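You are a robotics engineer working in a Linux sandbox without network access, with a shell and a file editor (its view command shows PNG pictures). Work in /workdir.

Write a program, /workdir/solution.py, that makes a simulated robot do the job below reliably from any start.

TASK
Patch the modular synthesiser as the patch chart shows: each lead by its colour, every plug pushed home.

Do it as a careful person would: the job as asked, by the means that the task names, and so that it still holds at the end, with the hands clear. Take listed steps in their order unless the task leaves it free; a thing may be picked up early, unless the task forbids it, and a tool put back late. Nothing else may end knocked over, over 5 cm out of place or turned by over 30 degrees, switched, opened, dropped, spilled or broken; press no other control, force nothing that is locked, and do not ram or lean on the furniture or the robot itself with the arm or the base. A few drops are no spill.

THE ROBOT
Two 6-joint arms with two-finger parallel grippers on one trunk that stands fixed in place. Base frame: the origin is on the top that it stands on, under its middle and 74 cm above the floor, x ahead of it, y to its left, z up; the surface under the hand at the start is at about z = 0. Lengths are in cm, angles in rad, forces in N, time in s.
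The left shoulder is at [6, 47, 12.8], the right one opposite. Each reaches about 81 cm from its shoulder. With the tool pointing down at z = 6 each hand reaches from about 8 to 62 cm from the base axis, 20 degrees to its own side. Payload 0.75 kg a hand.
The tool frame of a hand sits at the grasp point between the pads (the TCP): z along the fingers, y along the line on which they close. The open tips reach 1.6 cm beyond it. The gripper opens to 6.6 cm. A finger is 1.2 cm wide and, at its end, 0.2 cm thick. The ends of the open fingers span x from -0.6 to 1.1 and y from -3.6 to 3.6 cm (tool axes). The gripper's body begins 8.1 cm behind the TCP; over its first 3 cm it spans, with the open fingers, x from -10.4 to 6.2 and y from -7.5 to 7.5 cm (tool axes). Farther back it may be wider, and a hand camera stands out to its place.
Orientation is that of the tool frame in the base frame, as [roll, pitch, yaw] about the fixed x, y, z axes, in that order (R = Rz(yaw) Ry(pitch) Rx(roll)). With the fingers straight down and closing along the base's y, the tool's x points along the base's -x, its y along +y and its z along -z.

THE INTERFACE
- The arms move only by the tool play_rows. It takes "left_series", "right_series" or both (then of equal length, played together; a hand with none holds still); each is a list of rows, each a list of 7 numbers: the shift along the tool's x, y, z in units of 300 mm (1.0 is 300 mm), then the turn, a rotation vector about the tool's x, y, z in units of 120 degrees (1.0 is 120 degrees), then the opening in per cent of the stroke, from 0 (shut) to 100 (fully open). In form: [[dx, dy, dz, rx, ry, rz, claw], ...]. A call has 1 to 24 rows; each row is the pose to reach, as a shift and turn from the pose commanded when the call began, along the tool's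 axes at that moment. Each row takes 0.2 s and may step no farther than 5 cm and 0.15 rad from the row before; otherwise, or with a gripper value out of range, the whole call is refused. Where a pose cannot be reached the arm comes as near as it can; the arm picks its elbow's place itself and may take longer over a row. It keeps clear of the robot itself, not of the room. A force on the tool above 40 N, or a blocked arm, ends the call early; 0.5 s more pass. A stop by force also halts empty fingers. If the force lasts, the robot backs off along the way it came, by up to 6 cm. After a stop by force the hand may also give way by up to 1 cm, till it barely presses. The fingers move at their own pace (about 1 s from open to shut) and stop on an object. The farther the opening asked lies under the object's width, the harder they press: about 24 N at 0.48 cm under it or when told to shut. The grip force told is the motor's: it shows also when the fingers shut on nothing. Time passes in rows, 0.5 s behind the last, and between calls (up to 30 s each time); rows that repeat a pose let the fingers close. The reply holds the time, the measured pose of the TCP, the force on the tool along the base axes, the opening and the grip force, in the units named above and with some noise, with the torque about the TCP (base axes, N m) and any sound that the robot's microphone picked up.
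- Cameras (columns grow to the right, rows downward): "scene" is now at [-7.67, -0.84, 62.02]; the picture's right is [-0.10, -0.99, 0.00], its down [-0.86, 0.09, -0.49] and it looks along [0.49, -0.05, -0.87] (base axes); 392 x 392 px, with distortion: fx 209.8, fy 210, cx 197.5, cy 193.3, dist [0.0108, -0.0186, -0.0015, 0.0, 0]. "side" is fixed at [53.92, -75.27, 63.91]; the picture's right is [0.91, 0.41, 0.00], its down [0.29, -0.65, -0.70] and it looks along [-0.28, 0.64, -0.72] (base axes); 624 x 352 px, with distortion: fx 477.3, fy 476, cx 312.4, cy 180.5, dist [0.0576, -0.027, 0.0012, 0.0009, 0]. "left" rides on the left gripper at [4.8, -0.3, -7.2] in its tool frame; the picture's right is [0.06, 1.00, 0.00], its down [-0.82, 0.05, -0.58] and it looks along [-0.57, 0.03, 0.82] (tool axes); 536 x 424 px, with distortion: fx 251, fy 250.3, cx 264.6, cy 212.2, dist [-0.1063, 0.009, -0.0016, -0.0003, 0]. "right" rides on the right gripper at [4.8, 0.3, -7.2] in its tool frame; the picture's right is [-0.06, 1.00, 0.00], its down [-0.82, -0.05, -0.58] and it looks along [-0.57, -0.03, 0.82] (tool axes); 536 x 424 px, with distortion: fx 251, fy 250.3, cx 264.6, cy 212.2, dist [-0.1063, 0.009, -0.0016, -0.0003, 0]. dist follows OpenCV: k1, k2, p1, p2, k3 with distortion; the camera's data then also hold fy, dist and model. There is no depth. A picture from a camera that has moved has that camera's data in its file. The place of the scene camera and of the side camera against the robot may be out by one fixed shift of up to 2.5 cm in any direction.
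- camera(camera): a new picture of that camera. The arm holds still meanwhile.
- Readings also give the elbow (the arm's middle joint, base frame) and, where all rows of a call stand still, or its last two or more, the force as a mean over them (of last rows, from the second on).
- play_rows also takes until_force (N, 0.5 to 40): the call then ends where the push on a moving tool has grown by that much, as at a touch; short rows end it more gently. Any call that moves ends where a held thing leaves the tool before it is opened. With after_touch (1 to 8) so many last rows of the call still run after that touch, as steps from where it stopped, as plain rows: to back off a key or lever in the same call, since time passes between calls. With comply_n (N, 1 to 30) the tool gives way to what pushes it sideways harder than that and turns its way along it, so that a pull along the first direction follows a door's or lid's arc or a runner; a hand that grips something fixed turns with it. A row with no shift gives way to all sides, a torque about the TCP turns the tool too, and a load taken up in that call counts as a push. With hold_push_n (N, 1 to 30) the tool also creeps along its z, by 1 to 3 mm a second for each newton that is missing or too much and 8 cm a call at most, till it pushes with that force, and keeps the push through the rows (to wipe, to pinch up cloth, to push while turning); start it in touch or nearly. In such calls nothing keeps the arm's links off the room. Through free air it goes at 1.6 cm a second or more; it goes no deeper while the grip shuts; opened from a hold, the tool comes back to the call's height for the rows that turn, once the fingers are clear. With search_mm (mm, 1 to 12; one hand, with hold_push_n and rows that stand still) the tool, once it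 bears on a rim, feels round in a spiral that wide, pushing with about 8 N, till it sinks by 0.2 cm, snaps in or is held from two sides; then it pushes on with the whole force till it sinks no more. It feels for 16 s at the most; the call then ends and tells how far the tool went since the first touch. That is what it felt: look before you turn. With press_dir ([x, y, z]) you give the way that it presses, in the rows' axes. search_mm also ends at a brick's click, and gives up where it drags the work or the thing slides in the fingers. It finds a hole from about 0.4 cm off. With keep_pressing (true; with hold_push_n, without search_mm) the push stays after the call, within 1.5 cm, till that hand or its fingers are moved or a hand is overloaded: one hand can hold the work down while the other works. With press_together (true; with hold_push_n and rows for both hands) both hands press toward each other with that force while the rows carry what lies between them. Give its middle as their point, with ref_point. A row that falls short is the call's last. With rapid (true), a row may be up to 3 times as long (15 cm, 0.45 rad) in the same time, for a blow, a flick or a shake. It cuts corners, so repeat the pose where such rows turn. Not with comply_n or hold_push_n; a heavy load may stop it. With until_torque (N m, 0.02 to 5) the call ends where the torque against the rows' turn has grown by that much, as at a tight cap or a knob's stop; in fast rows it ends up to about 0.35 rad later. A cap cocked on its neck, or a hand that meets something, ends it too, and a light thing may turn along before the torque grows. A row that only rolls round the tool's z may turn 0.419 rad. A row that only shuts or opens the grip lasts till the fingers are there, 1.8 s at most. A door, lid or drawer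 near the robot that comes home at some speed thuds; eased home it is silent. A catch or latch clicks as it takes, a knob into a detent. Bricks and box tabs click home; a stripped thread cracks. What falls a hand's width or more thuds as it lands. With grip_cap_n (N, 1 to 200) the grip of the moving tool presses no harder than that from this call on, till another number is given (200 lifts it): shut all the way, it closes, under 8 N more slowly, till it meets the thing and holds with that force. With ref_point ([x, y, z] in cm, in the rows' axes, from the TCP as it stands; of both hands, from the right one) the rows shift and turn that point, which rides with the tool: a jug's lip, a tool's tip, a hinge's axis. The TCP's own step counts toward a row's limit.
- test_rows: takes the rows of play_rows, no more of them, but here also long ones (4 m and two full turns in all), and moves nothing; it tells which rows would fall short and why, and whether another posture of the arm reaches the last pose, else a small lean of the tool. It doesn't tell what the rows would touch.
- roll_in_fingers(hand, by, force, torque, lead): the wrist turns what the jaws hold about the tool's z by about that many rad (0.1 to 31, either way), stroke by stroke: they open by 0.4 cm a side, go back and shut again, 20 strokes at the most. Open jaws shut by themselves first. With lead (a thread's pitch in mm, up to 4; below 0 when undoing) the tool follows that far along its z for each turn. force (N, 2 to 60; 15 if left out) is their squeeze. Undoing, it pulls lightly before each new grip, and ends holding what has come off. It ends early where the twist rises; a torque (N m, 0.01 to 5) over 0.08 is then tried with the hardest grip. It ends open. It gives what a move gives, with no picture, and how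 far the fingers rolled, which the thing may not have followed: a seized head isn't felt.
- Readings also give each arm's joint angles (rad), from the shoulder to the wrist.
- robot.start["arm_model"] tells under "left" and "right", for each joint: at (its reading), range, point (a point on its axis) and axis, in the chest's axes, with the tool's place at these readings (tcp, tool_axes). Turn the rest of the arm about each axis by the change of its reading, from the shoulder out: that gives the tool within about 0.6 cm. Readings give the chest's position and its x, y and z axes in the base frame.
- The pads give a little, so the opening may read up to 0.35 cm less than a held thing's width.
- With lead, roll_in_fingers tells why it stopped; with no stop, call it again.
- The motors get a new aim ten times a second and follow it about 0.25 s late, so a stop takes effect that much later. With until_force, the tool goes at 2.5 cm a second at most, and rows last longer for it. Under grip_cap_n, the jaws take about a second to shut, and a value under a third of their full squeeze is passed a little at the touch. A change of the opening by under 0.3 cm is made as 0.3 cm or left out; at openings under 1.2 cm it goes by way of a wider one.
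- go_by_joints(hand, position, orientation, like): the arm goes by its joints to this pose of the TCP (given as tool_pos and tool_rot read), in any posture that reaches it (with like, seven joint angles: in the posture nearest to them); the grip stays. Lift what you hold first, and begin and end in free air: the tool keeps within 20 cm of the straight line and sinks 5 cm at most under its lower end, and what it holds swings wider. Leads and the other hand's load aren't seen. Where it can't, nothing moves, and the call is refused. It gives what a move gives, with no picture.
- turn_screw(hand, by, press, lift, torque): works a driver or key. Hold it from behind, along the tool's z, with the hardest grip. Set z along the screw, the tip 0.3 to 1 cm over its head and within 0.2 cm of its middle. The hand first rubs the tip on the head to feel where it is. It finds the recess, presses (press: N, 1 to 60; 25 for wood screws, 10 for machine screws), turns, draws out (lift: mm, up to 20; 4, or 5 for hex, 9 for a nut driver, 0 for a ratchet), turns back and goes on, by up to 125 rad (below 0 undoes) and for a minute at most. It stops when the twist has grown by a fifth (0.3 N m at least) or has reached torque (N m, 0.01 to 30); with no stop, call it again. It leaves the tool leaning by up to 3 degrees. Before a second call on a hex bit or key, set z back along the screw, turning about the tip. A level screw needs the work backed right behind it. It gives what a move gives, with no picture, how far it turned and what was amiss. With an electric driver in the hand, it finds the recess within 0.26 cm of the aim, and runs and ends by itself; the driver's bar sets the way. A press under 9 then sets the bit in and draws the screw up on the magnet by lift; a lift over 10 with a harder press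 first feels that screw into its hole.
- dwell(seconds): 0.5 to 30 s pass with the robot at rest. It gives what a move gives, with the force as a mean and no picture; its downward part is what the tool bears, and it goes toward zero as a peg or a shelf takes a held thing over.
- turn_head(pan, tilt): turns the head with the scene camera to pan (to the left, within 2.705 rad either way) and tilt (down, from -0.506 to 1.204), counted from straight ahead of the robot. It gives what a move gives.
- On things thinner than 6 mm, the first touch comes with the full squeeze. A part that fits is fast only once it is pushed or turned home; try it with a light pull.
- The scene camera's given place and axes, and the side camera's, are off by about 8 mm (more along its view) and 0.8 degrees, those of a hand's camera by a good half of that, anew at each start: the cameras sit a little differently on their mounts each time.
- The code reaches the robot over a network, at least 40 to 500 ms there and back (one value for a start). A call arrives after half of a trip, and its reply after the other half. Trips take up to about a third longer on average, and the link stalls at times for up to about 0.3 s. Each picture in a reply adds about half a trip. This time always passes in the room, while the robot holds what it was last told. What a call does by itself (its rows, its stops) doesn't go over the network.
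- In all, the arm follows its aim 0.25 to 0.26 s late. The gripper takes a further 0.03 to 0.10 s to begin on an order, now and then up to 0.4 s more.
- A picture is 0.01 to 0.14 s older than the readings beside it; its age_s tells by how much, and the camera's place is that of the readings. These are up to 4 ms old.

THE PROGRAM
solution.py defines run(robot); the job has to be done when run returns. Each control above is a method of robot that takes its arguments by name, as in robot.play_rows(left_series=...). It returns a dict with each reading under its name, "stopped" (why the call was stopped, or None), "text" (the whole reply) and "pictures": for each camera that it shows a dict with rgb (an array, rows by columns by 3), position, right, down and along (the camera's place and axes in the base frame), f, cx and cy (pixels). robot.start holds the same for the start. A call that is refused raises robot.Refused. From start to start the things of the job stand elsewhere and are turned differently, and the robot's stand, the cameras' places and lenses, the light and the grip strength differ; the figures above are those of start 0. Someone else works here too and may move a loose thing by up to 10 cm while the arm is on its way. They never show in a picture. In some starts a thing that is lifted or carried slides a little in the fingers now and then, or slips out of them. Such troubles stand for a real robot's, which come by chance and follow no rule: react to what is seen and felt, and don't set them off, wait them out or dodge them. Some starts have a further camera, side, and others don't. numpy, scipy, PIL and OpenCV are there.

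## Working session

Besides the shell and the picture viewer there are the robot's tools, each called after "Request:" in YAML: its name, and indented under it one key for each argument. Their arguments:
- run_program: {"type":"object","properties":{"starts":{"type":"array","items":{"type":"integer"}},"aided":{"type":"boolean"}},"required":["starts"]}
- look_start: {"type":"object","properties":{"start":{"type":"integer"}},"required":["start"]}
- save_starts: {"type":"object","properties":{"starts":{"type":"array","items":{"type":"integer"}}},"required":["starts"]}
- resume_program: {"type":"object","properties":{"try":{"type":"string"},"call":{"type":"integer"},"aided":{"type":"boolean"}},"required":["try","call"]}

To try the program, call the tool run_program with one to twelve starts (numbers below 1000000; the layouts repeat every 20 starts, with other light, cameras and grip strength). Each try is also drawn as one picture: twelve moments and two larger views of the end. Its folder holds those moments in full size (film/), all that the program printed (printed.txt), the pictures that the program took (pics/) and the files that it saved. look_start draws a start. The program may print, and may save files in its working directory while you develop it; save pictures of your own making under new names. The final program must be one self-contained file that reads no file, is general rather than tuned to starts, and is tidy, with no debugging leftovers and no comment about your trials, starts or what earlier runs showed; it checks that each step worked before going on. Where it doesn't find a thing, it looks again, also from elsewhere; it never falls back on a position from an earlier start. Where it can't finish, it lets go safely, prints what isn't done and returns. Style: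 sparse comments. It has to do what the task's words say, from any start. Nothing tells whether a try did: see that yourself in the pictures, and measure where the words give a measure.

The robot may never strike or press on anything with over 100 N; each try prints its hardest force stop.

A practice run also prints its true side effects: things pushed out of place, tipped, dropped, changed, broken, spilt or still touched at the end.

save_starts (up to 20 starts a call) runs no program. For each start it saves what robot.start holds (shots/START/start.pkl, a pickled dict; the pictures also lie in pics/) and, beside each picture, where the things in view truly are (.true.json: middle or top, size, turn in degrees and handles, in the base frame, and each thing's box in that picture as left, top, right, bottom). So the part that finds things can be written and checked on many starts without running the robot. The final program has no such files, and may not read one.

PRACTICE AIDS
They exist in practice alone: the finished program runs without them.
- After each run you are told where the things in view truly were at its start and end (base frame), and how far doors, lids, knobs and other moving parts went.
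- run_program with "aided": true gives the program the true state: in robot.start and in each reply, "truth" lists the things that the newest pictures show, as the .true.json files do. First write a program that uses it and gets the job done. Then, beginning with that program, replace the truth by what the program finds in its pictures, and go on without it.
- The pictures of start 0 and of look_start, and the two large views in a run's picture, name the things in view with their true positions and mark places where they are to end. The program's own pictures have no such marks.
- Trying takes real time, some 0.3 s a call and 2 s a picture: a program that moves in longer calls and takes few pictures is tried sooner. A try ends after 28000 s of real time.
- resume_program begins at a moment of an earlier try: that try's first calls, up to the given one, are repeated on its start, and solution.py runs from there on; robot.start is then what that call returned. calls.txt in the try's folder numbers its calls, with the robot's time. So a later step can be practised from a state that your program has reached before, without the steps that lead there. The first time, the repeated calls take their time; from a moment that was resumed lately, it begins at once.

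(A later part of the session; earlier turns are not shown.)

```bash
cd /workdir && sed -n 1,560p solution.py
```

```text
"""Patches the modular synthesiser as its chart shows.

One hand lifts a lead by a plug, each hand takes a plug as it hangs tip down, and the
two hand cameras guide the plugs into their jacks.  Lengths in cm; headings in degrees.
"""
from itertools import product

import cv2
import numpy as np
from scipy.spatial.transform import Rotation

UP = np.array([0.0, 0.0, 1.0])


class Setback(Exception):
    """A step did not work."""


class DeadEnd(Setback):
    """A step did not work, and is not worth repeating now."""


def unit(v):
    return v / (np.linalg.norm(v, axis=-1, keepdims=True) + 1e-12)


def turn(rotvec):
    return Rotation.from_rotvec(rotvec).as_matrix()


def turn_of(R):
    return Rotation.from_matrix(R).as_rotvec()


def turn_onto(a, b):
    w = np.cross(a, b)
    return turn(unit(w) * np.arctan2(np.linalg.norm(w), a @ b))


def yawed(degrees):
    return turn(np.radians(degrees)[..., None] * UP)


def toward(heading):
    return yawed(heading)[..., 0]


def heading_of(v):
    return np.degrees(np.arctan2(v[1], v[0]))


def degrees_between(a, b):
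    return np.degrees(np.arccos(np.clip(unit(a) @ unit(b), -1, 1)))


def tool_axes(heading, lean):
    """Fingers leaning from straight down toward the heading, the camera behind them."""
    h, t = toward(heading), np.radians(lean)
    z, x = np.sin(t) * h - np.cos(t) * UP, -np.cos(t) * h - np.sin(t) * UP
    return np.c_[x, np.cross(z, x), z]


class Pose:
    def __init__(self, p, R):
        self.p, self.R = np.array(p, float), np.array(R, float)

    def __matmul__(self, other):
        if isinstance(other, Pose):
            return Pose(self @ other.p, self.R @ other.R)
        return np.asarray(other) @ self.R.T + self.p

    def inv(self):
        return Pose(-self.R.T @ self.p, self.R.T)

    def moved(self, shift):
        return Pose(self.p + shift, self.R)

    def blend(self, other, k):
        return Pose(self.p + k * (other.p - self.p), self.R @ turn(k * turn_of(self.R.T @ other.R)))

    def gap(self, other):
        return np.linalg.norm(other.p - self.p), np.linalg.norm(turn_of(self.R.T @ other.R))


# ---------------------------------------------------------------- pictures

HUES = {'red': -6, 'yellow': -80, 'blue': 124, 'green': -136, 'purple': 51}
# How vivid a dark and a bright pixel must be to count as the colour.
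VIVID = {'red': (0.2, 0.4), 'yellow': (0.56, 0.48), 'blue': (0.2, 0.34), 'green': (0.2, 0.4), 'purple': (0.2, 0.4)}


def sample(img, px, outside=np.nan):
    flat = np.clip(px, -99, 9999).reshape(-1, 2).astype('f4')
    n = len(flat)
    flat = np.r_[flat, np.zeros((-n % 1024, 2), 'f4')].reshape(-1, 1024, 2)
    out = cv2.remap(img, flat, None, cv2.INTER_LINEAR, borderMode=cv2.BORDER_CONSTANT, borderValue=(outside,) * 4)
    return out.reshape((-1,) + img.shape[2:])[:n].reshape(px.shape[:-1] + img.shape[2:])


class Picture:
    def __init__(self, data, gains=1.0):
        self.data = data
        axes = np.c_[data['right'], data['down'], data['along']]
        self.pose = Pose(data['position'], Rotation.from_matrix(axes).as_matrix())
        self.rgb = cv2.GaussianBlur(data['rgb'].astype('f4'), (0, 0), 0.7)
        log = np.log(self.rgb * np.float32(gains) + 12)
        self.chroma = cv2.GaussianBlur(log[..., [0, 2]] - log[..., [1]], (0, 0), 0.6)
        self.vivid = np.linalg.norm(self.chroma, axis=2)
        self.grey = np.log(self.rgb.mean(2) + 25)
        self.plain = self.grey.copy()
        self.plain[cv2.dilate((self.vivid > 0.45).astype('u1'), np.ones((5, 5))) > 0] = np.nan
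        self.masks = {}

    def pixels(self, X):
        """Pixels of points that are given in the camera's own frame."""
        d = self.data
        z = np.maximum(X[..., 2], 1e-3)
        x, y = X[..., 0] / z, X[..., 1] / z
        r2 = np.minimum(x * x + y * y, 3.0)
        k1, k2, p1, p2, k3 = d['dist']
        f = 1 + r2 * (k1 + r2 * (k2 + r2 * k3))
        return np.stack([(x * f + 2 * p1 * x * y + p2 * (r2 + 2 * x * x)) * d['f'] + d['cx'],
                         (y * f + p1 * (r2 + 2 * y * y) + 2 * p2 * x * y) * d['fy'] + d['cy']], -1)

    def project(self, X, eye):
        return self.pixels((X - eye.p) @ eye.R)

    def ray(self, px, eye):
        d = self.data
        K = np.array([[d['f'], 0, d['cx']], [0, d['fy'], d['cy']], [0, 0, 1]])
        return eye.R @ unit(np.r_[cv2.undistortPoints(np.reshape(px, (1, 1, 2)).astype(float), K, np.array(d['dist'], float))[0, 0], 1])

    def on_level(self, px, eye, height):
        ray = self.ray(px, eye)
        return eye.p + ray * (height - eye.p[2]) / min(ray[2], -0.05)

    def white_balance(self):
        """The gains that turn the table grey."""
        table = np.stack(np.meshgrid(np.arange(10, 42), np.arange(-40, 41), 0), -1).reshape(-1, 3)
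        rgb = sample(self.rgb, self.project(table, self.pose)) + 1
        rgb = rgb[rgb[:, 1] > 0.6 * np.nanpercentile(rgb[:, 1], 75)]
        return np.median(rgb[:, [1]] / rgb, 0)

    def mask(self, colour):
        """How much each pixel looks like the colour, 0 to 1."""
        if colour not in self.masks:
            hue = np.degrees(np.arctan2(self.chroma[..., 1], self.chroma[..., 0]))
            off = np.abs((hue - HUES[colour] + 180) % 360 - 180)
            need = np.interp(self.rgb.max(2), (0, 90), VIVID[colour])
            self.masks[colour] = (np.clip((self.vivid - need) / 0.2 + 0.5, 0, 1) * np.clip((27 - off) / 10, 0, 1)).astype('f4')
        return self.masks[colour]

    def screened(self, colour):
        """How much each pixel looks like another lead, which may hide this one."""
        return cv2.dilate(np.max([self.mask(other) for other in HUES if other != colour], 0), np.ones((3, 3)))


def strongest(rise, steps):
    """Place and height of the peak in each row, with a slight liking for the middle."""
    i = np.clip(np.argmax(rise * (1 - 0.4 * (steps / steps[-1]) ** 2), 1), 1, len(steps) - 2)
    a, b, c = (rise[np.arange(len(i)), i + d] for d in (-1, 0, 1))
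    return steps[i] + 0.5 * np.clip(0.5 * (c - a) / np.maximum(2 * b - a - c, 1e-6), -1, 1), b


def robust_step(J, off, weight, x, sigma, reach):
    d = np.zeros(len(x))
    for scale in (reach / 2, reach / 3, reach / 4, reach / 4):
        w = weight / (1 + ((off - J @ d) / scale) ** 2) ** 2
        d = np.linalg.solve(J.T @ (J * w[:, None]) + np.diag(sigma ** -2.0), J.T @ (w * off) - x / sigma ** 2)
    return d


def narrow_down(score, sigma, rounds, count):
    """Cross-entropy search around zero; score(xs, k) rates the samples of round k."""
    rng = np.random.default_rng(0)
    x, cov = np.zeros(len(sigma)), np.diag(sigma ** 2)
    for k in range(rounds):
        xs = rng.multivariate_normal(x, cov, count * (1 if k else 3))
        best = xs[np.argsort(0.5 * ((xs / sigma) ** 2).sum(1) - score(xs, k))[:35]]
        x, cov = best[:12].mean(0), np.cov(best.T) * 1.3
    return x


# ---------------------------------------------------------------- rigid things, by their edges

class Outline:
    """Edge points, their normals toward the lighter side, their tangents and their room to both sides."""

    def __init__(self, rows):
        self.P, self.N, self.T, self.room = (np.array(c, float) for c in zip(*rows))

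    @staticmethod
    def line(a, b, normal, room, step):
        a, b = np.array(a, float), np.array(b, float)
        n = max(2, int(np.linalg.norm(b - a) / step))
        return [(a + (b - a) * k, normal, unit(b - a), room) for k in (np.arange(n) + 0.5) / n]

    @staticmethod
    def circle(u, v, r, sign, room, n):
        return [(np.array([u, v, 0]) + r * d, -sign * d, np.cross(UP, d), room) for d in toward(np.arange(n) * 360 / n)]

    def contrast(self, pic, seen, width, every=2):
        use = np.nonzero(self.room >= 0.3)[0][::every]
        step = self.N[use] * np.minimum(self.room[use], width)[:, None]
        d = sample(pic.plain, seen(self.P[use] + step)) - sample(pic.plain, seen(self.P[use] - step))
        return np.nansum(np.clip(d, -0.5, 0.5), -1)

    def search(self, pic, xs, ys, z, headings, tilt=np.eye(3)):
        """The best of a grid of standing places."""
        places = np.stack(np.meshgrid(xs, ys, z), -1).reshape(-1, 1, 3)
        turns = yawed(headings) @ tilt
        scores = [self.contrast(pic, lambda P: pic.project(P @ R.T + places, pic.pose), 1.2, 4) for R in turns]
        i, j = np.unravel_index(np.argmax(scores), np.shape(scores))
        return Pose(places[j, 0], turns[i])

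    def fit(self, pic, eye, shift, swing, depth=10):
        """The camera's pose in the thing's frame, the count of edge points met, and their share."""
        pivot = eye @ [0, 0, depth]
        sigma = np.array([shift] * 3 + [swing] * 3)

        def pose(x):
            Q = turn(x[..., 3:])
            return pivot + x[..., :3] + Q @ (eye.p - pivot), Q @ eye.R

        def seen(x, P):
            p, R = pose(x)
            return pic.pixels((P - p[..., None, :]) @ R)

        x = narrow_down(lambda xs, k: self.contrast(pic, lambda P: seen(xs, P), 1.2 * 0.6 ** k), sigma, 5, 600)
        for reach in (7, 5, 3, 2, 2, 1.5):
            px = seen(x, self.P)
            n = unit(seen(x, self.P + 0.02 * self.T) - px)[:, ::-1] * [1, -1]
            room = ((seen(x, self.P + self.N * self.room[:, None]) - px) * n).sum(1)
            n *= np.sign(room)[:, None]
            s = np.arange(-reach - 1, reach + 1.1, 0.5)
            profile = sample(pic.plain, px[:, None] + s[None, :, None] * n[:, None])
            rise = profile[:, 4:] - profile[:, :-4]
            shown = np.isfinite(rise).all(1) & (np.abs(room) > 1.2)
            off, height = strongest(np.nan_to_num(rise), s[2:-2])
            weight = shown * np.clip(height / 0.25, 0, 1) ** 2 * (height > 0.04)
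            J = np.stack([((seen(x + e, self.P) - px) * n).sum(1) for e in np.eye(6) * 1e-4], 1) * 1e4
            d = robust_step(J, off, weight, x, sigma, reach)
            x = x + d
        met = int(((weight > 0.1) & (np.abs(off - J @ d) < 0.8)).sum())
        return Pose(*pose(x)), met, met / max(shown.sum(), 1)


MODULES, PITCH, JACK_ROWS, PANEL_HEIGHT = 6, 5.08, (0.1, -4.1), 5.0


def jack_point(jack):
    return np.array([(jack[0] - 2.5) * PITCH, JACK_ROWS[jack[1]], 0.0])


def panel_outline():
    rows = []
    for i in range(MODULES):
        u, sign = (i - 2.5) * PITCH, (1 if i % 2 else -1)
        if i < MODULES - 1:
            rows += Outline.line([u + PITCH / 2, -6.3, 0], [u + PITCH / 2, 6.3, 0], [sign, 0, 0], 1.2, 0.4)
        for v in (-6.4, 6.4) if sign < 0 else ():
            rows += Outline.line([u - 1.9, v, 0], [u + 1.9, v, 0], [0, -np.sign(v), 0], 0.8, 0.25)
        for v in JACK_ROWS:
            rows += Outline.circle(u, v, 0.7, sign, 0.35, 20) + Outline.circle(u, v, 0.23, -1, 0.15, 8)
        rows += [(P + [0, 0, 0.15 * (sign > 0)], *rest) for P, *rest in Outline.circle(u, 3.2, 0.9, sign, 0.45, 24)[12:]]
        for du in (-2.1, 2.1):
            rows += Outline.circle(u + du, 6.03, 0.21, sign, 0.12, 6) + Outline.circle(u + du, -6.03, 0.21, sign, 0.12, 6)
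    return Outline(rows)


SHEET = np.array([[-21, 0, 0], [21, 0, 0], [21, 29.7, 0], [-21, 29.7, 0]])
SHEET_TILT = turn([np.radians(59), 0, 0])


def on_chart(point):
    """Where the chart draws a point of the panel."""
    return 1.266 * np.array(point) + [0, 18.47, 0]


def chart_outline():
    rows = []
    for a, b in zip(SHEET, np.roll(SHEET, -1, 0)):
        rows += Outline.line(a, b, np.cross(UP, unit(b - a)), 1.0, 0.8)
    for i in range(MODULES):
        u = (i - 2.5) * PITCH
        rows += Outline.circle(*on_chart([u, 3.2, 0])[:2], 1.1, 1 if i % 2 else -1, 0.6, 12)
        for side in (-1, 1) if i % 2 else ():
            edge = u + side * PITCH / 2
            rows += Outline.line(on_chart([edge, -6.2, 0]), on_chart([edge, 6.2, 0]), [side, 0, 0], 1.2, 0.5)
            rows += Outline.line(on_chart([u - 2, side * 6.35, 0]), on_chart([u + 2, side * 6.35, 0]), [0, side, 0], 0.6, 0.4)
    return Outline(rows)


def finger_outline(width):
    rows = []
    for side in (-1, 1):
        front, back, up_back, ridge, up_ridge = (FINGER + [0, width / 2, 0]) * [1, side, 1]
        rows += Outline.line(front, back, [0, -side, 0.5], 0.6, 0.05)
        rows += Outline.line(back, up_back, [-1, -side, 0], 0.6, 0.12)
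        rows += Outline.line(ridge, up_ridge, [1, 0, 1], 0.6, 0.1)
    return Outline(rows)


FINGER = np.array([[1.0, 0, 1.6], [-0.07, 0, 1.6], [-0.59, 0, -1.4], [1.04, 0.09, 1.25], [1.24, 1.37, -0.46]])
PANEL, CHART = panel_outline(), chart_outline()


def read_chart(pic, eye):
    """The leads in the legend's order, each with its two jacks; None unless all five are plain to see."""
    dot = np.r_[np.zeros((1, 3)), 0.4 * toward(np.arange(0, 360, 45))]

    def colour_at(point):
        shares = {colour: sample(pic.mask(colour), pic.project(point + dot, eye), 0).mean() for colour in HUES}
        best = max(shares, key=shares.get)
        return best if shares[best] > 0.5 else None

    marks = {(i, row): colour_at(on_chart(jack_point((i, row)))) for i in range(MODULES) for row in (0, 1)}
    legend = [colour_at(np.array([-17.3, 8.8 - 1.84 * k, 0])) for k in range(len(HUES))]
    order = legend if set(legend) == set(HUES) else HUES
    patch = {colour: [jack for jack in marks if marks[jack] == colour] for colour in order}
    return patch if all(len(jacks) == 2 for jacks in patch.values()) else None


def lead_places(pic, colour, chart):
    """Places on the table where the picture shows thin things of the colour, the likeliest first."""
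    mask = pic.mask(colour).copy()
    cv2.fillConvexPoly(mask, pic.project(chart @ SHEET, pic.pose).round().astype('i4'), 0)
    grid = np.stack(np.meshgrid(np.arange(-8, 72, 1 / 3), np.arange(-56, 56, 1 / 3), 0.5), -1)[:, :, 0]
    top = sample(mask, pic.project(grid, pic.pose), 0)
    bulky = cv2.morphologyEx((top > 0.3).astype('u1'), cv2.MORPH_OPEN, np.ones((8, 8)))
    top[cv2.dilate(bulky, np.ones((13, 13))) > 0] *= 0.02
    heat = cv2.GaussianBlur(top, (0, 0), 5) * np.where(np.abs(grid[..., 1]) < 45, 1, 0.05)
    places = []
    while heat.max() > 0.008 and len(places) < 3:
        places.append(grid[np.unravel_index(heat.argmax(), heat.shape)])
        heat[np.linalg.norm(grid - places[-1], axis=2) < 9] = 0
    return places



# ---------------------------------------------------------------- plugs, by their silhouettes
# A plug's pose has its origin on the body's front face and its z toward the tip.

PIN, BODY, RELIEF, RADIUS = 1.4, 2.6, 1.0, 0.5
EDGE_BIAS = 0.45


def plug_profile():
    """Rows of height, radius, side, angle on the front rim (0 for flanks) and whether it is coloured."""
    rows = []
    for side in (-1, 1):
        rows += [(z, RADIUS, side, 0, 1) for z in np.linspace(-0.12, 0.1 - BODY, 14)]
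        rows += [(-BODY - k * RELIEF, 0.41 - 0.15 * k, side, 0, 1) for k in np.linspace(0.15, 0.9, 5)]
        rows += [(z - BODY - RELIEF, 0.18, side, 0, 1) for z in (-0.2, -0.4)]
        rows += [(0, RADIUS, side, a, 1) for a in (0.5, 0.65, 0.8, 0.95)]
        rows += [(z, 0.175, side, 0, 0) for z in np.linspace(0.3, 0.95, 5)]
    return np.array(rows).T


PLUG_Z, PLUG_R, PLUG_SIDE, PLUG_RIM, PLUG_DYED = plug_profile()


def plug_at(middle, axis):
    axis = unit(axis)
    side = unit(np.cross(axis, np.eye(3)[np.argmin(np.abs(axis))]))
    return Pose(middle + axis * BODY / 2, np.c_[side, np.cross(axis, side), axis])


def middle_of(plug):
    return plug @ [0, 0, -BODY / 2]


def silhouette(face, axis, eye):
    """Points of the outline as seen from the eye, and their outward normals."""
    face, axis = face[..., None, :], axis[..., None, :]
    ahead = ((eye.p - face) * axis).sum(-1)
    aside = eye.p - face - ahead[..., None] * axis
    graze = np.arccos(np.clip(PLUG_R / np.linalg.norm(aside, axis=-1), 0, 1))
    angle = (PLUG_SIDE * np.where(PLUG_RIM == 0, graze, np.where(ahead < 0, PLUG_RIM, np.pi - PLUG_RIM)))[..., None]
    radial = np.cos(angle) * unit(aside) + np.sin(angle) * np.cross(axis, unit(aside))
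    return face + PLUG_Z[:, None] * axis + PLUG_R[:, None] * radial, np.where(PLUG_RIM[:, None] == 0, radial, axis)


def fit_plug(colour, views, guess, shift, swing, floor=None):
    """The plug's pose near the guess and, for each (picture, eye), the share of its outline that was met."""
    sigma = np.r_[np.broadcast_to(shift, 3), np.broadcast_to(swing, 2)].astype(float)
    dyed = PLUG_DYED > 0
    views = [(pic, eye, np.dstack([pic.mask(colour), 1 - pic.screened(colour)])) for pic, eye in views]

    def place(x):
        axis = unit(guess.R[:, 2] + x[..., 3:] @ guess.R[:, :2].T)
        return middle_of(guess) + x[..., :3] @ guess.R.T + axis * BODY / 2, axis

    def contrast(xs, k):
        total, width = 0, max(0.5 * 0.65 ** k, 0.1)
        for pic, eye, layers in views:
            P, N = (a[:, dyed] for a in silhouette(*place(xs), eye))
            inner = sample(layers, pic.project(P - N * np.minimum(width, PLUG_R[dyed, None]), eye), 0)
            outer = sample(layers, pic.project(P + N * width, eye), 0)
            clear = np.minimum(inner, outer)[..., 1]
            total = total + ((inner - outer)[..., 0] * clear + 0.4 * (1 - clear)).sum(1)
        return total

    x = narrow_down(contrast, sigma, 6, 400)
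    for reach in (4, 3, 2, 1.5, 1.5):
        parts, shown = [], []
        for pic, eye, layers in views:
            P, N = silhouette(*place(x), eye)
            px = pic.project(P, eye)
            n = unit(pic.project(P + 0.02 * N, eye) - px)
            s = np.arange(-reach - 1, reach + 1.1, 0.5)
            line = px[:, None] + s[None, :, None] * n[:, None]
            tint, clear = np.moveaxis(sample(layers, line, 0), 2, 0)
            weight = dyed * np.clip(2 * (tint[:, 0] - tint[:, -1]) - 0.5, 0, 1)
            if reach > 2:
                off, _ = strongest(tint[:, :-4] - tint[:, 4:], s[2:-2])
            else:
                rgb = np.nan_to_num(sample(pic.rgb, line))
                off, height = strongest(np.linalg.norm(rgb[:, 4:] - rgb[:, :-4], axis=2), s[2:-2])
                weight = np.where(dyed, weight, 0.5 * (floor is None or P[:, 2] > floor)) * np.clip(height / 30, 0, 1)
            off = off + EDGE_BIAS
            J = np.stack([((pic.project(silhouette(*place(x + e), eye)[0], eye) - px) * n).sum(1) for e in np.eye(5) * 1e-4], 1)
            parts.append((J * 1e4, off, weight * 2 * clear.min(1)))
            shown.append(max(clear.min(1)[dyed].mean(), 0.7))
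        d = robust_step(*(np.concatenate(c) for c in zip(*parts)), x, sigma, reach + 1)
        x = x + d
    face, axis = place(x)
    shares = [((w > 0.3) & (np.abs(off - J @ d) < 1))[dyed].mean() / part for (J, off, w), part in zip(parts, shown)]
    return Pose(face, turn_onto(guess.R[:, 2], axis) @ guess.R), shares


def thick_spots(pic, colour, radius):
    """Middles and ends, in pixels, of the colour's patches that hold a disc of this radius."""
    depth = cv2.distanceTransform((pic.mask(colour) > 0.5).astype('u1'), cv2.DIST_L2, 5)
    count, labels = cv2.connectedComponents((depth > radius).astype('u1'))
    spots = []
    for k in range(1, count):
        px = np.argwhere(labels == k)[:, ::-1].astype(float)
        if len(px) > 2 * radius:
            along = np.linalg.svd(px - px.mean(0), full_matrices=False)[2][0]
            spots.append((len(px), px.mean(0), px.mean(0) + along * radius))
    return [spot[1:] for spot in sorted(spots, key=lambda spot: -spot[0])]


# ---------------------------------------------------------------- arms

STROKE = 6.6
DEADBAND = np.array([3, 10, 10, 4, 4, 4]) * 1e-3
STIFFNESS = np.array([150, 270, 450, 60, 60, 30]) * 100.0


class Chain:
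    """Kinematics of one arm, with the wrist bent down and the upper arm never leaning far back, toward a wall."""

    def __init__(self, start, side):
        model = start['arm_model'][side]
        chest = Pose(start['chest position'], np.transpose(start['chest axes']))
        self.used = [i for i, (low, high) in enumerate(model['range']) if high > low]
        self.zero = np.array(model['at'])[self.used]
        self.points = chest @ np.array(model['point'])[self.used]
        self.axes = unit(np.array(model['axis'])[self.used] @ chest.R.T)
        self.tool = chest @ Pose(model['tcp'], Rotation.from_matrix(np.transpose(model['tool_axes'])).as_matrix())
        self.low, self.high = np.array(model['range'])[self.used].T + [[0.07], [-0.07]]
        self.low[[1, 2, 4]] = -0.2, 0.25, 0.2

    def forward(self, q):
        frame, points, axes = Pose(np.zeros(3), np.eye(3)), [], []
        for point, axis, Q in zip(self.points, self.axes, turn(self.axes * (q - self.zero)[:, None])):
            points.append(frame @ point)
            axes.append(frame.R @ axis)
            frame = frame @ Pose(point - Q @ point, Q)
        tool = frame @ self.tool
        return tool, np.r_[np.cross(axes, tool.p - points).T, np.transpose(axes)]

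    def pose(self, q):
        return self.forward(q)[0]

    def solve(self, goal, near):
        for q in (near, self.zero):
            for _ in range(40):
                tool, J = self.forward(q)
                miss = np.r_[goal.p - tool.p, 20 * turn_of(goal.R @ tool.R.T)]
                if np.linalg.norm(miss) < 1e-3:
                    return q
                J[3:] *= 20
                step = np.linalg.solve(J.T @ J + 0.05 * np.eye(6), J.T @ miss)
                q = np.clip(q + step * min(1, 0.4 / np.abs(step).max()), self.low, self.high)
        return None

    def steer(self, q, place):
        """The angles with the first three changed to bring the tool near the place, and to its height above all."""
        weights = np.array([1, 1, 5])
        for _ in range(6):
            tool, J = self.forward(q)
            J, miss = J[:3, :3] * weights[:, None], (place - tool.p) * weights
            step = np.linalg.solve(J.T @ J + np.eye(3), J.T @ miss)
            kept = np.clip(q[:3] + step, self.low[:3], self.high[:3]) - q[:3]
            free = J * (np.abs(kept - step) < 1e-9)
            step = kept + np.linalg.solve(free.T @ free + np.eye(3), free.T @ (miss - J @ kept))
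            q = np.clip(q + np.r_[step, 0, 0, 0], self.low, self.high)
        return q


class Arm:
    def __init__(self, start, side):
        self.side, self.sign = side, 1 if side == 'left' else -1
        self.chain = Chain(start, side)
        self.foot = self.chain.points[1] * [1, 1, 0]
        self.read(start)
        self.aim, self.sag, self.opening = self.q, np.zeros(6), STROKE
        self.mount = self.tool.inv() @ Picture(start['pictures'][side]).pose
        self.eye, self.eye_quality = self.mount, 0.0
        self.plug = self.panel = self.panel_from = None
        self.upright = False

    @property
    def holds(self):
        return self.opening == 0 and self.width > 0.1

    def read(self, reply):
        self.tool = Pose(reply[self.side + '_tool_pos'], Rotation.from_euler('xyz', reply[self.side + '_tool_rot']).as_matrix())
        rough = np.array(reply[self.side + '_joint angles'])[self.chain.used]
        exact = self.chain.solve(self.tool, rough)
        self.q = exact if exact is not None and np.abs(exact - rough).max() < 0.05 else rough
        self.width, self.force = reply[self.side + '_width'], np.array(reply[self.side + '_force'])

    def bearing(self, place):
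        return heading_of(place - self.foot)

    def reaches(self, goal):
        return self.chain.solve(goal, self.q) is not None

    def first_reached(self, goals):
        return next(filter(self.reaches, goals), goals[0])

    def joints(self, goal, near=None):
        q = self.chain.solve(goal, self.q if near is None else near)
        if q is None:
            raise Setback(f'the {self.side} hand cannot reach {goal.p.round(1)}')
        return q

    def shifting(self, shift):
        """The change of the joints that shifts the tool by this much."""
        return np.linalg.solve(self.chain.forward(self.q)[1], np.r_[shift, 0, 0, 0])

    def pressing(self, force):
        """The change of the joints' aims that presses the tool straight down with this force."""
        return -force * self.chain.forward(self.q)[1][2] / STIFFNESS

    def rise(self):
        """A way up on which every joint turns through its play."""
        rise = self.shifting(1.5 * UP)
        return np.where(rise < -1e-4, -1, 1) * np.maximum(np.abs(rise), 4 * DEADBAND)

    def path(self, *goals):
        """Joint angles that take the tool through the goals, as nearly along straight lines as they can."""
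        path, here = [self.q], self.tool
        for goal in goals:
            q = self.joints(goal, path[-1])
            count = int(max(here.gap(goal)[0] / 3, np.abs(q - path[-1]).max() / 0.15)) + 2
```

```bash
cd /workdir && sed -n 560,1060p solution.py
```

```text
            count = int(max(here.gap(goal)[0] / 3, np.abs(q - path[-1]).max() / 0.15)) + 2
            between = zip(np.linspace(path[-1], q, count)[1:-1], np.linspace(here.p, goal.p, count)[1:-1])
            path, here = path + [self.chain.steer(*point) for point in between] + [q], goal

    def aims(self, path):
        """The path with the lead that the joints need against their weight and friction."""
        way = path[-1] - path[-2]
        lead = np.where(np.abs(way) > 5e-4, self.sag + DEADBAND * np.sign(way), self.aim - self.q)
        return path + np.linspace(self.aim - self.q, lead, len(path))

    def progress(self, path, speed):
        """How many rows it takes to each point of the path."""
        poses = [self.chain.pose(q) for q in path]
        gaps = np.array([a.gap(b) for a, b in zip(poses, poses[1:])])
        return np.r_[0, np.cumsum((gaps / [speed, 0.135]).max(1) + 1e-6)]

    def spaced(self, path, speed, shares):
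        rows = self.progress(path, speed)
        return np.transpose([np.interp(shares * rows[-1], rows, column) for column in path.T])


class Rig:
    def __init__(self, robot):
        self.robot, self.snaps = robot, 0
        self.left, self.right = self.arms = Arm(robot.start, 'left'), Arm(robot.start, 'right')
        self.gains = {name: Picture(robot.start['pictures'][name]).white_balance() for name in ('left', 'right', 'scene')}

    def other(self, arm):
        return self.right if arm is self.left else self.left

    def read(self, reply):
        for arm in self.arms:
            arm.read(reply)
        self.listen(reply)

    def listen(self, reply):
        self.snaps += any(line.startswith('heard') and 'snap' in line for line in reply.get('text', '').splitlines())

    def play(self, aims, **options):
        """Sends rows of joint aims, as many for each arm."""
        for first in range(0, len(next(iter(aims.values()))), 24):
            series = {}
            for arm, rows in aims.items():
                back = arm.chain.pose(arm.aim).inv()
                steps = [back @ arm.chain.pose(q) for q in rows[first:first + 24]]
                series[arm.side + '_series'] = [
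                    np.r_[s.p / 30, turn_of(s.R) / np.radians(120), 100 * arm.opening / STROKE].tolist() for s in steps]
            try:
                reply = self.robot.play_rows(**series, **options)
            except self.robot.Refused as refusal:
                raise Setback(f'a move was refused: {refusal}')
            self.read(reply)
            cut_short = reply['stopped'] or 'out of reach' in reply['text']
            for arm, rows in aims.items():
                arm.aim = arm.q if cut_short else rows[:first + 24][-1]
            if reply['stopped'] and 'until_force' in options:
                return
            if cut_short:
                raise Setback(f"a move was cut short: {reply['stopped'] or 'out of reach'}")

    def follow(self, paths, speed=4.5, free=True, **options):
        """Eases the arms along their paths together, at no more than speed cm a row."""
        aims = {arm: arm.aims(path) for arm, path in paths.items()}
        t = np.linspace(0, 1, int(1.5 * max(arm.progress(rows, speed)[-1] for arm, rows in aims.items())) + 3)[1:]
        t = np.r_[t * t * (3 - 2 * t), 1]
        self.play({arm: arm.spaced(rows, speed, t) for arm, rows in aims.items()}, **options)
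        for arm, path in paths.items() if free else ():
            arm.sag = np.clip(arm.sag + 0.6 * (path[-1] - arm.q), -0.04, 0.04)

    def follow_apart(self, paths, speed):
        """Moves the hands together, or one after the other where they would come too near."""
        if len(paths) == 1 or all(arm.holds for arm in paths):
            return self.follow(paths, speed)
        a, b = paths
        A, B = ([arm.chain.pose(q) for q in arm.spaced(paths[arm], speed, np.linspace(0, 1, 12))] for arm in paths)
        orders = [([paths], zip(A, B)),
                  ([{a: paths[a]}, {b: paths[b]}], zip(A + A[-1:] * 12, B[:1] * 12 + B)),
                  ([{b: paths[b]}, {a: paths[a]}], zip(A[:1] * 12 + A, B + B[-1:] * 12))]
        for stage in max(orders, key=lambda order: min(3, *(hands_apart(*pair) for pair in order[1])))[0]:
            self.follow(stage, speed)

    def go(self, arm, *goals, **options):
        self.follow({arm: arm.path(*goals)}, **options)

    def move(self, goals, speed=3.5):
        self.follow_apart({arm: arm.path(goal) for arm, goal in goals.items()}, speed)

    def nudge(self, arm, change):
        self.play({arm: arm.aim + np.outer([0.5, 1], change)})

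    def relax(self, arm):
        self.nudge(arm, arm.q + arm.sag - arm.aim)

    def stir(self, arm, radius):
        """Circles the aim sideways, as one wiggles a plug that sticks."""
        circle = radius * toward(np.arange(0, 421, 60)) * np.c_[[0.6, 1, 1, 1, 1, 1, 1, 0]]
        self.play({arm: [arm.aim + arm.shifting(shift) for shift in circle]})

    def lower_onto(self, arm, goal):
        """Comes down with every joint turning one way only, so that friction lets each be corrected."""
        q, rise = arm.joints(goal), arm.rise()
        aims = q + arm.sag - DEADBAND * np.sign(rise) + np.outer([1.1, 0.9, 0.7, 0.5], rise)
        self.play({arm: np.r_[np.linspace(arm.aim, aims[0], int(np.abs(aims[0] - arm.aim).max() / 0.04) + 3)[1:], aims]})
        for k in (0.25, 0):
            self.nudge(arm, q + k * rise - arm.q)

    def grip(self, arm, opening):
        arm.opening = opening
        self.play({arm: [arm.aim] * 3})

    def wait(self, seconds):
        self.read(self.robot.dwell(seconds=seconds))

    def picture(self, camera):
        reply = self.robot.camera(camera=camera)
        self.listen(reply)
        return Picture(reply['pictures'][camera], self.gains[camera])

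    def look(self, arm):
        pic = self.picture(arm.side)
        pic.tool = pic.pose @ arm.mount.inv()
        pic.pose = pic.tool @ arm.eye
        return pic


# ---------------------------------------------------------------- where things stand

HAND_BOXES = np.array([[[-0.3, -1.7, -1.5], [1.1, 1.7, 1.6]], [[-0.7, -2.7, -5], [1.4, 2.7, -1.5]],
                       [[-3, -4.5, -6.2], [3, 4.5, -5]], [[-3, -7.5, -9], [3, 7.5, -6.2]],
                       [[3, -2.1, -10], [6.2, 2.1, -7.5]], [[-10.4, -2.2, -12], [-3, 2.2, -9.3]],
                       [[-3.5, -3.5, -20], [3.5, 3.5, -9]]])
HAND = np.concatenate([np.stack(np.meshgrid(*np.linspace(low, high, 3).T), -1).reshape(-1, 3) for low, high in HAND_BOXES])
HALF_CASE = np.array([16.5, 7.2])
MAST = np.array([[min(-0.18 * (z - 12), 0), 0, z] for z in range(4, 50, 4)])


def box_distance(points, low, high):
    outside = np.maximum(low - points, points - high)
    return (np.linalg.norm(np.maximum(outside, 0), axis=-1) + np.minimum(outside.max(-1), 0)).min()


def hand_distance(tool, points):
    return box_distance((tool.inv() @ points)[:, None], HAND_BOXES[:, 0], HAND_BOXES[:, 1])


def hands_apart(a, b):
    return min(hand_distance(a, b @ HAND), hand_distance(b, a @ HAND))


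def level(pose):
    return Pose(np.r_[pose.p[:2], PANEL_HEIGHT], yawed(heading_of(pose.R[:, 0])))


class Room:
    """The synthesiser and the chart in the base frame; the plugs that stand in jacks, and those of them that are home."""

    def __init__(self):
        self.synth = self.chart = None
        self.scene_shift = np.zeros(3)
        self.plugs, self.home = {}, set()

    def ahead(self):
        return heading_of(self.synth.R[:, 1])

    def locate_synth(self, pic, swing=0.015):
        rough = PANEL.search(pic, np.arange(10, 60), np.arange(-25, 26), PANEL_HEIGHT, np.arange(-150, -29, 4))
        eye, met, share = PANEL.fit(pic, rough.inv() @ pic.pose, 1.2, swing, np.linalg.norm(rough.p - pic.pose.p))
        if met < 80 or share < (0.7 if self.plugs else 0.5):
            return None
        self.synth = level(pic.pose @ eye.inv())
        return pic.pose @ eye.inv()

    def locate_chart(self, scene):
        rough = CHART.search(scene, np.arange(33, 70, 1.5), np.arange(-33, 33, 1.5), 0, np.arange(-130, -49, 5), SHEET_TILT)
        eye, met, share = CHART.fit(scene, rough.inv() @ scene.pose, 1.5, 0.05, 75)
        if met > 200 and share > 0.5:
            self.chart = scene.pose @ eye.inv()

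    def align_scene(self, seen, pics):
        """Takes the scene camera's fixed shift from where the hand cameras see the synthesiser."""
        places = []
        for pic in pics:
            eye, met, share = PANEL.fit(pic, self.synth.inv() @ pic.pose, 1.6, 0.045, 25)
            if met > 150 and share > 0.5:
                places.append(pic.pose.p - self.synth.R @ eye.p)
        if places:
            self.synth = level(Pose(np.mean(places, 0), self.synth.R))
            self.scene_shift = self.scene_shift + self.synth.p - seen.p
        return bool(places)

    def footprint_gap(self, point):
        return box_distance((self.synth.inv() @ point)[:2], -HALF_CASE, HALF_CASE)

    def floor_at(self, point):
        """The height of the synthesiser's panel or of the table, whichever lies under the point."""
        return PANEL_HEIGHT * (self.footprint_gap(point) < 0)

    def resting_point(self, pic, px):
        on_panel = pic.on_level(px, pic.pose, PANEL_HEIGHT + RADIUS)
        return on_panel if self.floor_at(on_panel) else pic.on_level(px, pic.pose, RADIUS)

    def standing(self, heights, without=None, colours=HUES):
        """Points at these heights over the seated plugs."""
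        jacks = [jack for jack, colour in self.plugs.items() if jack != without and colour in colours]
        points = [jack_point(jack) + z * UP for jack in jacks for z in heights]
        return self.synth @ np.reshape(points or [0, 0, -99], (-1, 3))

    def cables(self):
        """Points along the seated plugs and the arches between them."""
        tops = [(3 * jack_point(a) + jack_point(b)) / 4 + 11 * UP for a in self.plugs for b in self.plugs
                if a != b and self.plugs[a] == self.plugs[b]]
        return np.r_[self.standing((3, 6, 9)), self.synth @ np.reshape(tops, (-1, 3))]

    def gaps(self, tool):
        """The hand's distances from the synthesiser, its knobs, the chart, the mast and the sides of the work space."""
        points = tool @ HAND
        low = points[points[:, 2] < 11]
        return np.array([box_distance(self.synth.inv() @ points, [*-HALF_CASE, -9], [*HALF_CASE, -0.6]),
                         box_distance(self.synth.inv() @ points, [-13.7, 2.3, -9], [13.7, 4.3, 1.4]),
                         box_distance(self.chart.inv() @ points, [-21, -9, -15], [21, 29.7, 0]),
                         min(hand_distance(tool, MAST[:2]) - 4.5, hand_distance(tool, MAST[2:]) - 2),
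                         min(55 - np.abs(points[:, 1]).max(), 46 - np.abs(low[:, 1]).max(initial=0))])

    def crowding(self, tool):
        gaps = np.r_[self.gaps(tool), hand_distance(tool, self.cables())]
        return (np.maximum(3 - gaps, 0) ** 2) @ [1, 1, 1, 1, 0.3, 0.5]


# ---------------------------------------------------------------- the job

LEAN = 50
UPRIGHT_AXIS = np.array([np.sin(np.radians(LEAN)), 0, np.cos(np.radians(LEAN))])
PADS = np.array([0.45, 0, 0.9])
GRIP_FROM_FACE = 1.75
HANDOVER = np.array([19.0, 0.0, 21.5])
OVER_CABLES = 22
ROUNDS, PATIENCE = 3, 9


def cheapest(options, possible=lambda choice: True):
    return next((choice for _, choice in sorted(options, key=lambda option: option[0]) if possible(choice)), None)


def between_pads(plug):
    """A plug's pose in the tool frame once the fingers have shut on it."""
    axis = unit(plug.R[:, 2] * [1, 0, 1])
    return plug_at(plug @ [0, 0, -GRIP_FROM_FACE] * [1, 0, 1] + axis * (GRIP_FROM_FACE - BODY / 2), axis)


def grip_angle(arm):
    return np.degrees(np.arctan2(arm.plug.R[0, 2], arm.plug.R[2, 2]))


def backed(tool, back, up=0.0):
    return tool.moved(up * UP - back * tool.R[:, 2])


def held_off(arm, tool):
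    return arm.first_reached([backed(tool, 4, 3), backed(tool, 0, 4), tool])


class Job:
    def __init__(self, robot):
        self.rig, self.room = Rig(robot), Room()
        self.patch = self.scene = None
        self.pinched, self.missed, self.sights = [], [], []

    # ------------------------------------------------------------ getting to know the place

    def calibrate(self, arm, pic):
        """Finds the hand camera's true place from the open fingers in its picture."""
        eye, _, share = finger_outline(STROKE).fit(pic, arm.mount, 0.55, 0.008)
        if share > arm.eye_quality:
            arm.eye, arm.eye_quality = eye, share
        pic.pose = pic.tool @ arm.eye
        return pic

    def survey(self):
        self.scene = self.rig.picture('scene')
        self.scene.pose = self.scene.pose.moved(self.room.scene_shift)
        seen = self.room.locate_synth(self.scene)
        self.room.locate_chart(self.scene)
        return seen

    def prepare(self):
        rig, room = self.rig, self.room
        pics = [self.calibrate(arm, rig.look(arm)) for arm in rig.arms]
        self.park()
        for pan, tilt in ((0, 0.95), (0.25, 0.85), (-0.25, 0.85), (0, 1.05)):
            seen = self.survey()
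            if seen and room.chart:
                room.align_scene(seen, pics)
                self.survey()
                return self.study_chart()
            rig.robot.turn_head(pan=pan, tilt=tilt)
        raise Setback('the synthesiser or its chart is not found')

    def study_chart(self):
        rig, room = self.rig, self.room
        middle = room.chart @ [0, 18, 0]
        for x, aside in ((30, 0), (26, 8), (33, -8), (22, -4), (35, 5)):
            for arm in sorted(rig.arms, key=lambda arm: -arm.sign * (middle[1] + aside)):
                place = np.array([x, middle[1] + aside, 29])
                tool = Pose(place, tool_axes(heading_of(middle - place), 55))
                if arm.reaches(tool):
                    self.travel({arm: tool, rig.other(arm): self.parked(rig.other(arm))})
                    pic = self.calibrate(arm, rig.look(arm))
                    eye, _, share = CHART.fit(pic, room.chart.inv() @ pic.pose, 2, 0.06, 35)
                    self.patch = share > 0.5 and read_chart(pic, eye)
                    if self.patch:
                        return
                    break
        raise Setback('the chart cannot be read')

    # ------------------------------------------------------------ moving about

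    def travel(self, goals, speed=4.5):
        """Takes the hands to their goals by way of a height that clears what stands on the table."""
        paths = {}
        for arm, goal in goals.items():
            if (np.array(arm.tool.gap(goal)) < [1.5, 0.08]).all() and arm.opening <= arm.width + 0.5:
                continue
            ends = [[backed(end, 4), backed(end, 4, OVER_CABLES - backed(end, 4).p[2])] if backed(end, 4).p[2] < OVER_CABLES else []
                    for end in (arm.tool, goal)]
            stops = ends[0] + ends[1][::-1] if np.linalg.norm((goal.p - arm.tool.p)[:2]) > 8 else []
            paths[arm] = arm.path(*filter(arm.reaches, stops), goal)
        if paths:
            self.rig.follow_apart(paths, speed)

    def parked(self, arm):
        return Pose([37, 38 * arm.sign, 26], tool_axes(0, 0))

    def park(self):
        self.travel({arm: self.parked(arm) for arm in self.rig.arms})

    def aside(self, arm, place):
        """Where the hand waits while the other one works at the place."""
        if place[1] * arm.sign > -14:
            return self.parked(arm)
        return Pose([21, 17 * arm.sign, 27], tool_axes(-50 * arm.sign, 5))

    def viewpoint(self, arm, target):
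        """A pose from which the hand camera looks steeply down on the target, between or just past the open fingers."""
        options = []
        outward = arm.bearing(target)
        for heading, lean, past in product((0, outward / 2, outward, -outward / 2), (0, 15, -15, 30, -30), (0, 2)):
            R = tool_axes(heading, lean)
            sight = unit(R @ (PADS + [past, 0, 0] - arm.eye.p))
            tool = Pose(target - sight * max(16, (15 - target[2]) / -sight[2]) - R @ [past, 0, 0], R)
            cost = (degrees_between(sight, -UP) / 30) ** 4 + (lean / 25) ** 2 + (heading / 60) ** 2 + past / 2
            options.append((self.room.crowding(tool) + cost, tool))
        return cheapest(options, arm.reaches)

    # ------------------------------------------------------------ picking a lead up

    def grounded(self, plug, pic):
        """The plug shifted along the line of sight onto what it lies on, unless it is plainly higher."""
        sight = middle_of(plug) - pic.pose.p
        height = middle_of(plug)[2] - RADIUS - self.room.floor_at(middle_of(plug))
        return plug.moved(sight * height / -sight[2]) if -2.5 < height < -0.1 * sight[2] else plug

    def lying_plugs(self, pic, colour, height):
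        found = []
        radius = 0.3 * pic.data['f'] * -pic.pose.R[2, 2] / (pic.pose.p[2] - height)
        for middle, end in thick_spots(pic, colour, radius)[:5]:
            middle = self.room.resting_point(pic, middle)
            along = pic.on_level(end, pic.pose, middle[2]) - middle
            fits = [fit_plug(colour, [(pic, pic.pose)], plug_at(middle, way * along), 0.8, 0.12) for way in (1, -1)]
            plug, (share,) = max(fits, key=lambda fit: fit[1])
            if share > 0.6 and np.linalg.norm(middle - pic.pose.p) < 40:
                found.append((self.grounded(plug, pic), share))
        return found

    def seen_closer(self, pic, colour, plug):
        seen, (share,) = fit_plug(colour, [(pic, pic.pose)], plug, 0.8, 0.08)
        if share > 0.55:
            return self.grounded(seen, pic)
        alike = [other for other, _ in self.lying_plugs(pic, colour, middle_of(plug)[2]) if other.R[:, 2] @ plug.R[:, 2] > 0.9]
        seen = cheapest([(other.gap(plug)[0], other) for other in alike], lambda other: other.gap(plug)[0] < 6)
        if seen is None:
            raise Setback('the plug is not where it was')
        return seen

    def pinch(self, plug, way, lean):
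        """The tool pose that takes a lying plug, the fingertips just pressing on what it lies on."""
        R = tool_axes(heading_of(-way * plug.R[:, 2]), lean)
        depth = RADIUS + 0.2 - 0.54 * abs(np.sin(np.radians(lean)))
        return Pose(middle_of(plug) + R[:, 2] * depth / -R[2, 2] - R @ [0.46, 0, 1.6], R)

    def best_pinch(self, arm, pic, plugs):
        options = []
        landing = np.array([(x, y, 0.3) for x in (-0.7, 0, 0.7) for y in (-1.7, -1.35, -1, 1, 1.35, 1.7)])
        for plug, share in plugs:
            beside = Pose(middle_of(plug), tool_axes(heading_of(plug.R[:, 2]), 0)) @ landing
            clutter = (sample(pic.vivid, pic.project(beside, pic.pose), 0) > 0.5).mean()
            tried = sum(np.linalg.norm(middle_of(plug) - place) < 2 for place in self.pinched)
            for way in (1, -1):
                for lean in (0, 10, -10, 20, -20, 30, -30):
                    tool = self.pinch(plug, way, lean)
                    if self.room.gaps(tool)[:4].min() > 0 and hand_distance(tool, self.room.standing((1, 3))) > 0.8:
                        cost = 12 * clutter + 6 * tried - 10 * share + (lean / 18) ** 2 + 8 * (way < 0)
                        options.append((self.room.crowding(tool) + cost, (plug, way, lean)))
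        return cheapest(options, lambda pinch: all(arm.reaches(self.pinch(*pinch).moved(up * UP)) for up in (0, 7)))

    def places(self, colour):
        """Where to look for the lead: where the scene camera shows its colour, then all over the table."""
        self.park()
        self.survey()
        yield from lead_places(self.scene, colour, self.room.chart)
        for x, y in ((14, 0), (16, 22), (36, 28), (48, 18), (32, 8), (32, -8), (46, -4), (44, -28), (30, -30), (16, -22)):
            yield np.array([x, y, RADIUS])

    def fetch(self, colour):
        rig = self.rig
        for arm in rig.arms:
            arm.opening = STROKE
        for place in self.places(colour):
            arm = rig.left if place[1] > 0 else rig.right
            for retry in range(3):
                tool = self.viewpoint(arm, place)
                if tool is None:
                    break
                self.travel({arm: tool, rig.other(arm): self.aside(rig.other(arm), place)})
                pic = rig.look(arm)
                plugs = self.lying_plugs(pic, colour, RADIUS + self.room.floor_at(place))
                pinch = self.best_pinch(arm, pic, plugs)
                if pinch:
                    return self.pick(arm, colour, *pinch)
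                seen = [middle_of(plug) for plug, _ in plugs] + lead_places(pic, colour, self.room.chart)
                if not seen:
                    break
                place = seen[0]
                if retry or plugs:
                    arm = rig.other(arm)
        raise DeadEnd(f'the {colour} lead is not found where it can be taken')

    def pick(self, arm, colour, plug, way, lean):
        rig = self.rig
        self.pinched.append(middle_of(plug))
        arm.opening = 2.8
        self.travel({arm: self.pinch(plug, way, lean).moved(6 * UP)})
        for height, options in ((2.2, {}), (0, {'until_force': 15, 'free': False})):
            plug = self.seen_closer(rig.look(arm), colour, plug)
            rig.go(arm, self.pinch(plug, way, lean).moved(height * UP), speed=1.5, **options)
        rig.relax(arm)
        arm.plug, arm.upright = arm.tool.inv() @ plug, False
        rig.grip(arm, 0)
        if not 0.5 < arm.width < 1.1:
            rig.grip(arm, 2.8)
        rig.go(arm, arm.tool.moved(6 * UP), speed=2, free=False)
        if not arm.holds:
            raise Setback('the plug was missed')
        self.draw_out(arm, plug)

    def draw_out(self, arm, plug):
        """Pulls a cable that may be caught under the synthesiser straight up from there, so as not to drag it."""
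        run = middle_of(plug) - np.outer(range(12), plug.R[:, 2] * [1, 1, 0])
        gaps = np.array([max(self.room.footprint_gap(point), 0) for point in run])
        if gaps[0] == 0 or gaps.min() > 2:
            return
        edge = run[np.argmax(gaps < gaps.min() + 0.6)] * [1, 1, 0]
        options = []
        for swing, lean in product(range(-90, 91, 30), range(-60, 61, 15)):
            R = tool_axes(heading_of(-arm.tool.R[:, 0]) + swing, lean)
            stops = [Pose(edge + height * UP, R) for height in (12, 22, 32)]
            kink = degrees_between(R @ arm.plug.R[:, 2], UP)
            options.append(((kink / 35) ** 2 + (swing / 70) ** 2 + 3 * self.room.crowding(stops[0]), stops))
        stops = cheapest(options, lambda stops: all(map(arm.reaches, stops)))
        if stops:
            self.rig.go(arm, *stops, speed=2, free=False)
            self.survey()

    def lift(self, arm):
        """Raises the lead as straight up as the arm can, and carries it high over the synthesiser."""
        self.travel({self.rig.other(arm): self.aside(self.rig.other(arm), arm.tool.p)})
        reach = np.clip(np.linalg.norm((arm.tool.p - arm.foot)[:2]), 39, 47)
        bearings = np.linspace(arm.bearing(arm.tool.p), arm.bearing(HANDOVER), 4)[:3]
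        self.rig.go(arm, *[Pose(arm.foot + reach * toward(b) + 43.5 * UP, tool_axes(b, 35)) for b in bearings], speed=4)

    def put_down(self):
        """Lays what the hands hold on the table in front of the synthesiser."""
        rig = self.rig
        if all(arm.holds for arm in rig.arms):
            self.swap(rig.left)
        for arm in rig.arms:
            if arm.holds and arm.tool.p[2] > OVER_CABLES:
                self.travel({arm: self.high_pose(arm), rig.other(arm): self.parked(rig.other(arm))})
                rig.go(arm, *[Pose([14, y * arm.sign, z], tool_axes(-80 * arm.sign, 15)) for y, z in ((4, 20), (13, 4))], speed=2)
            if arm.holds:
                self.let_go(arm)

    # ------------------------------------------------------------ from hand to hand

    def high_pose(self, arm):
        """The tool pose from which the lead's other plug hangs at the hand-over place."""
        angle, heading = grip_angle(arm), -100 * arm.sign
        above, lean = (np.interp(abs(angle), [LEAN, 90], span) for span in ([16.5, 20.5], [17, 32]))
        place = HANDOVER + above * UP - 5.7 * (angle > 0) * toward(heading)
        return arm.first_reached([Pose(place, tool_axes(heading, lean + more)) for more in (0, 5, 10, 15, 20)])
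```

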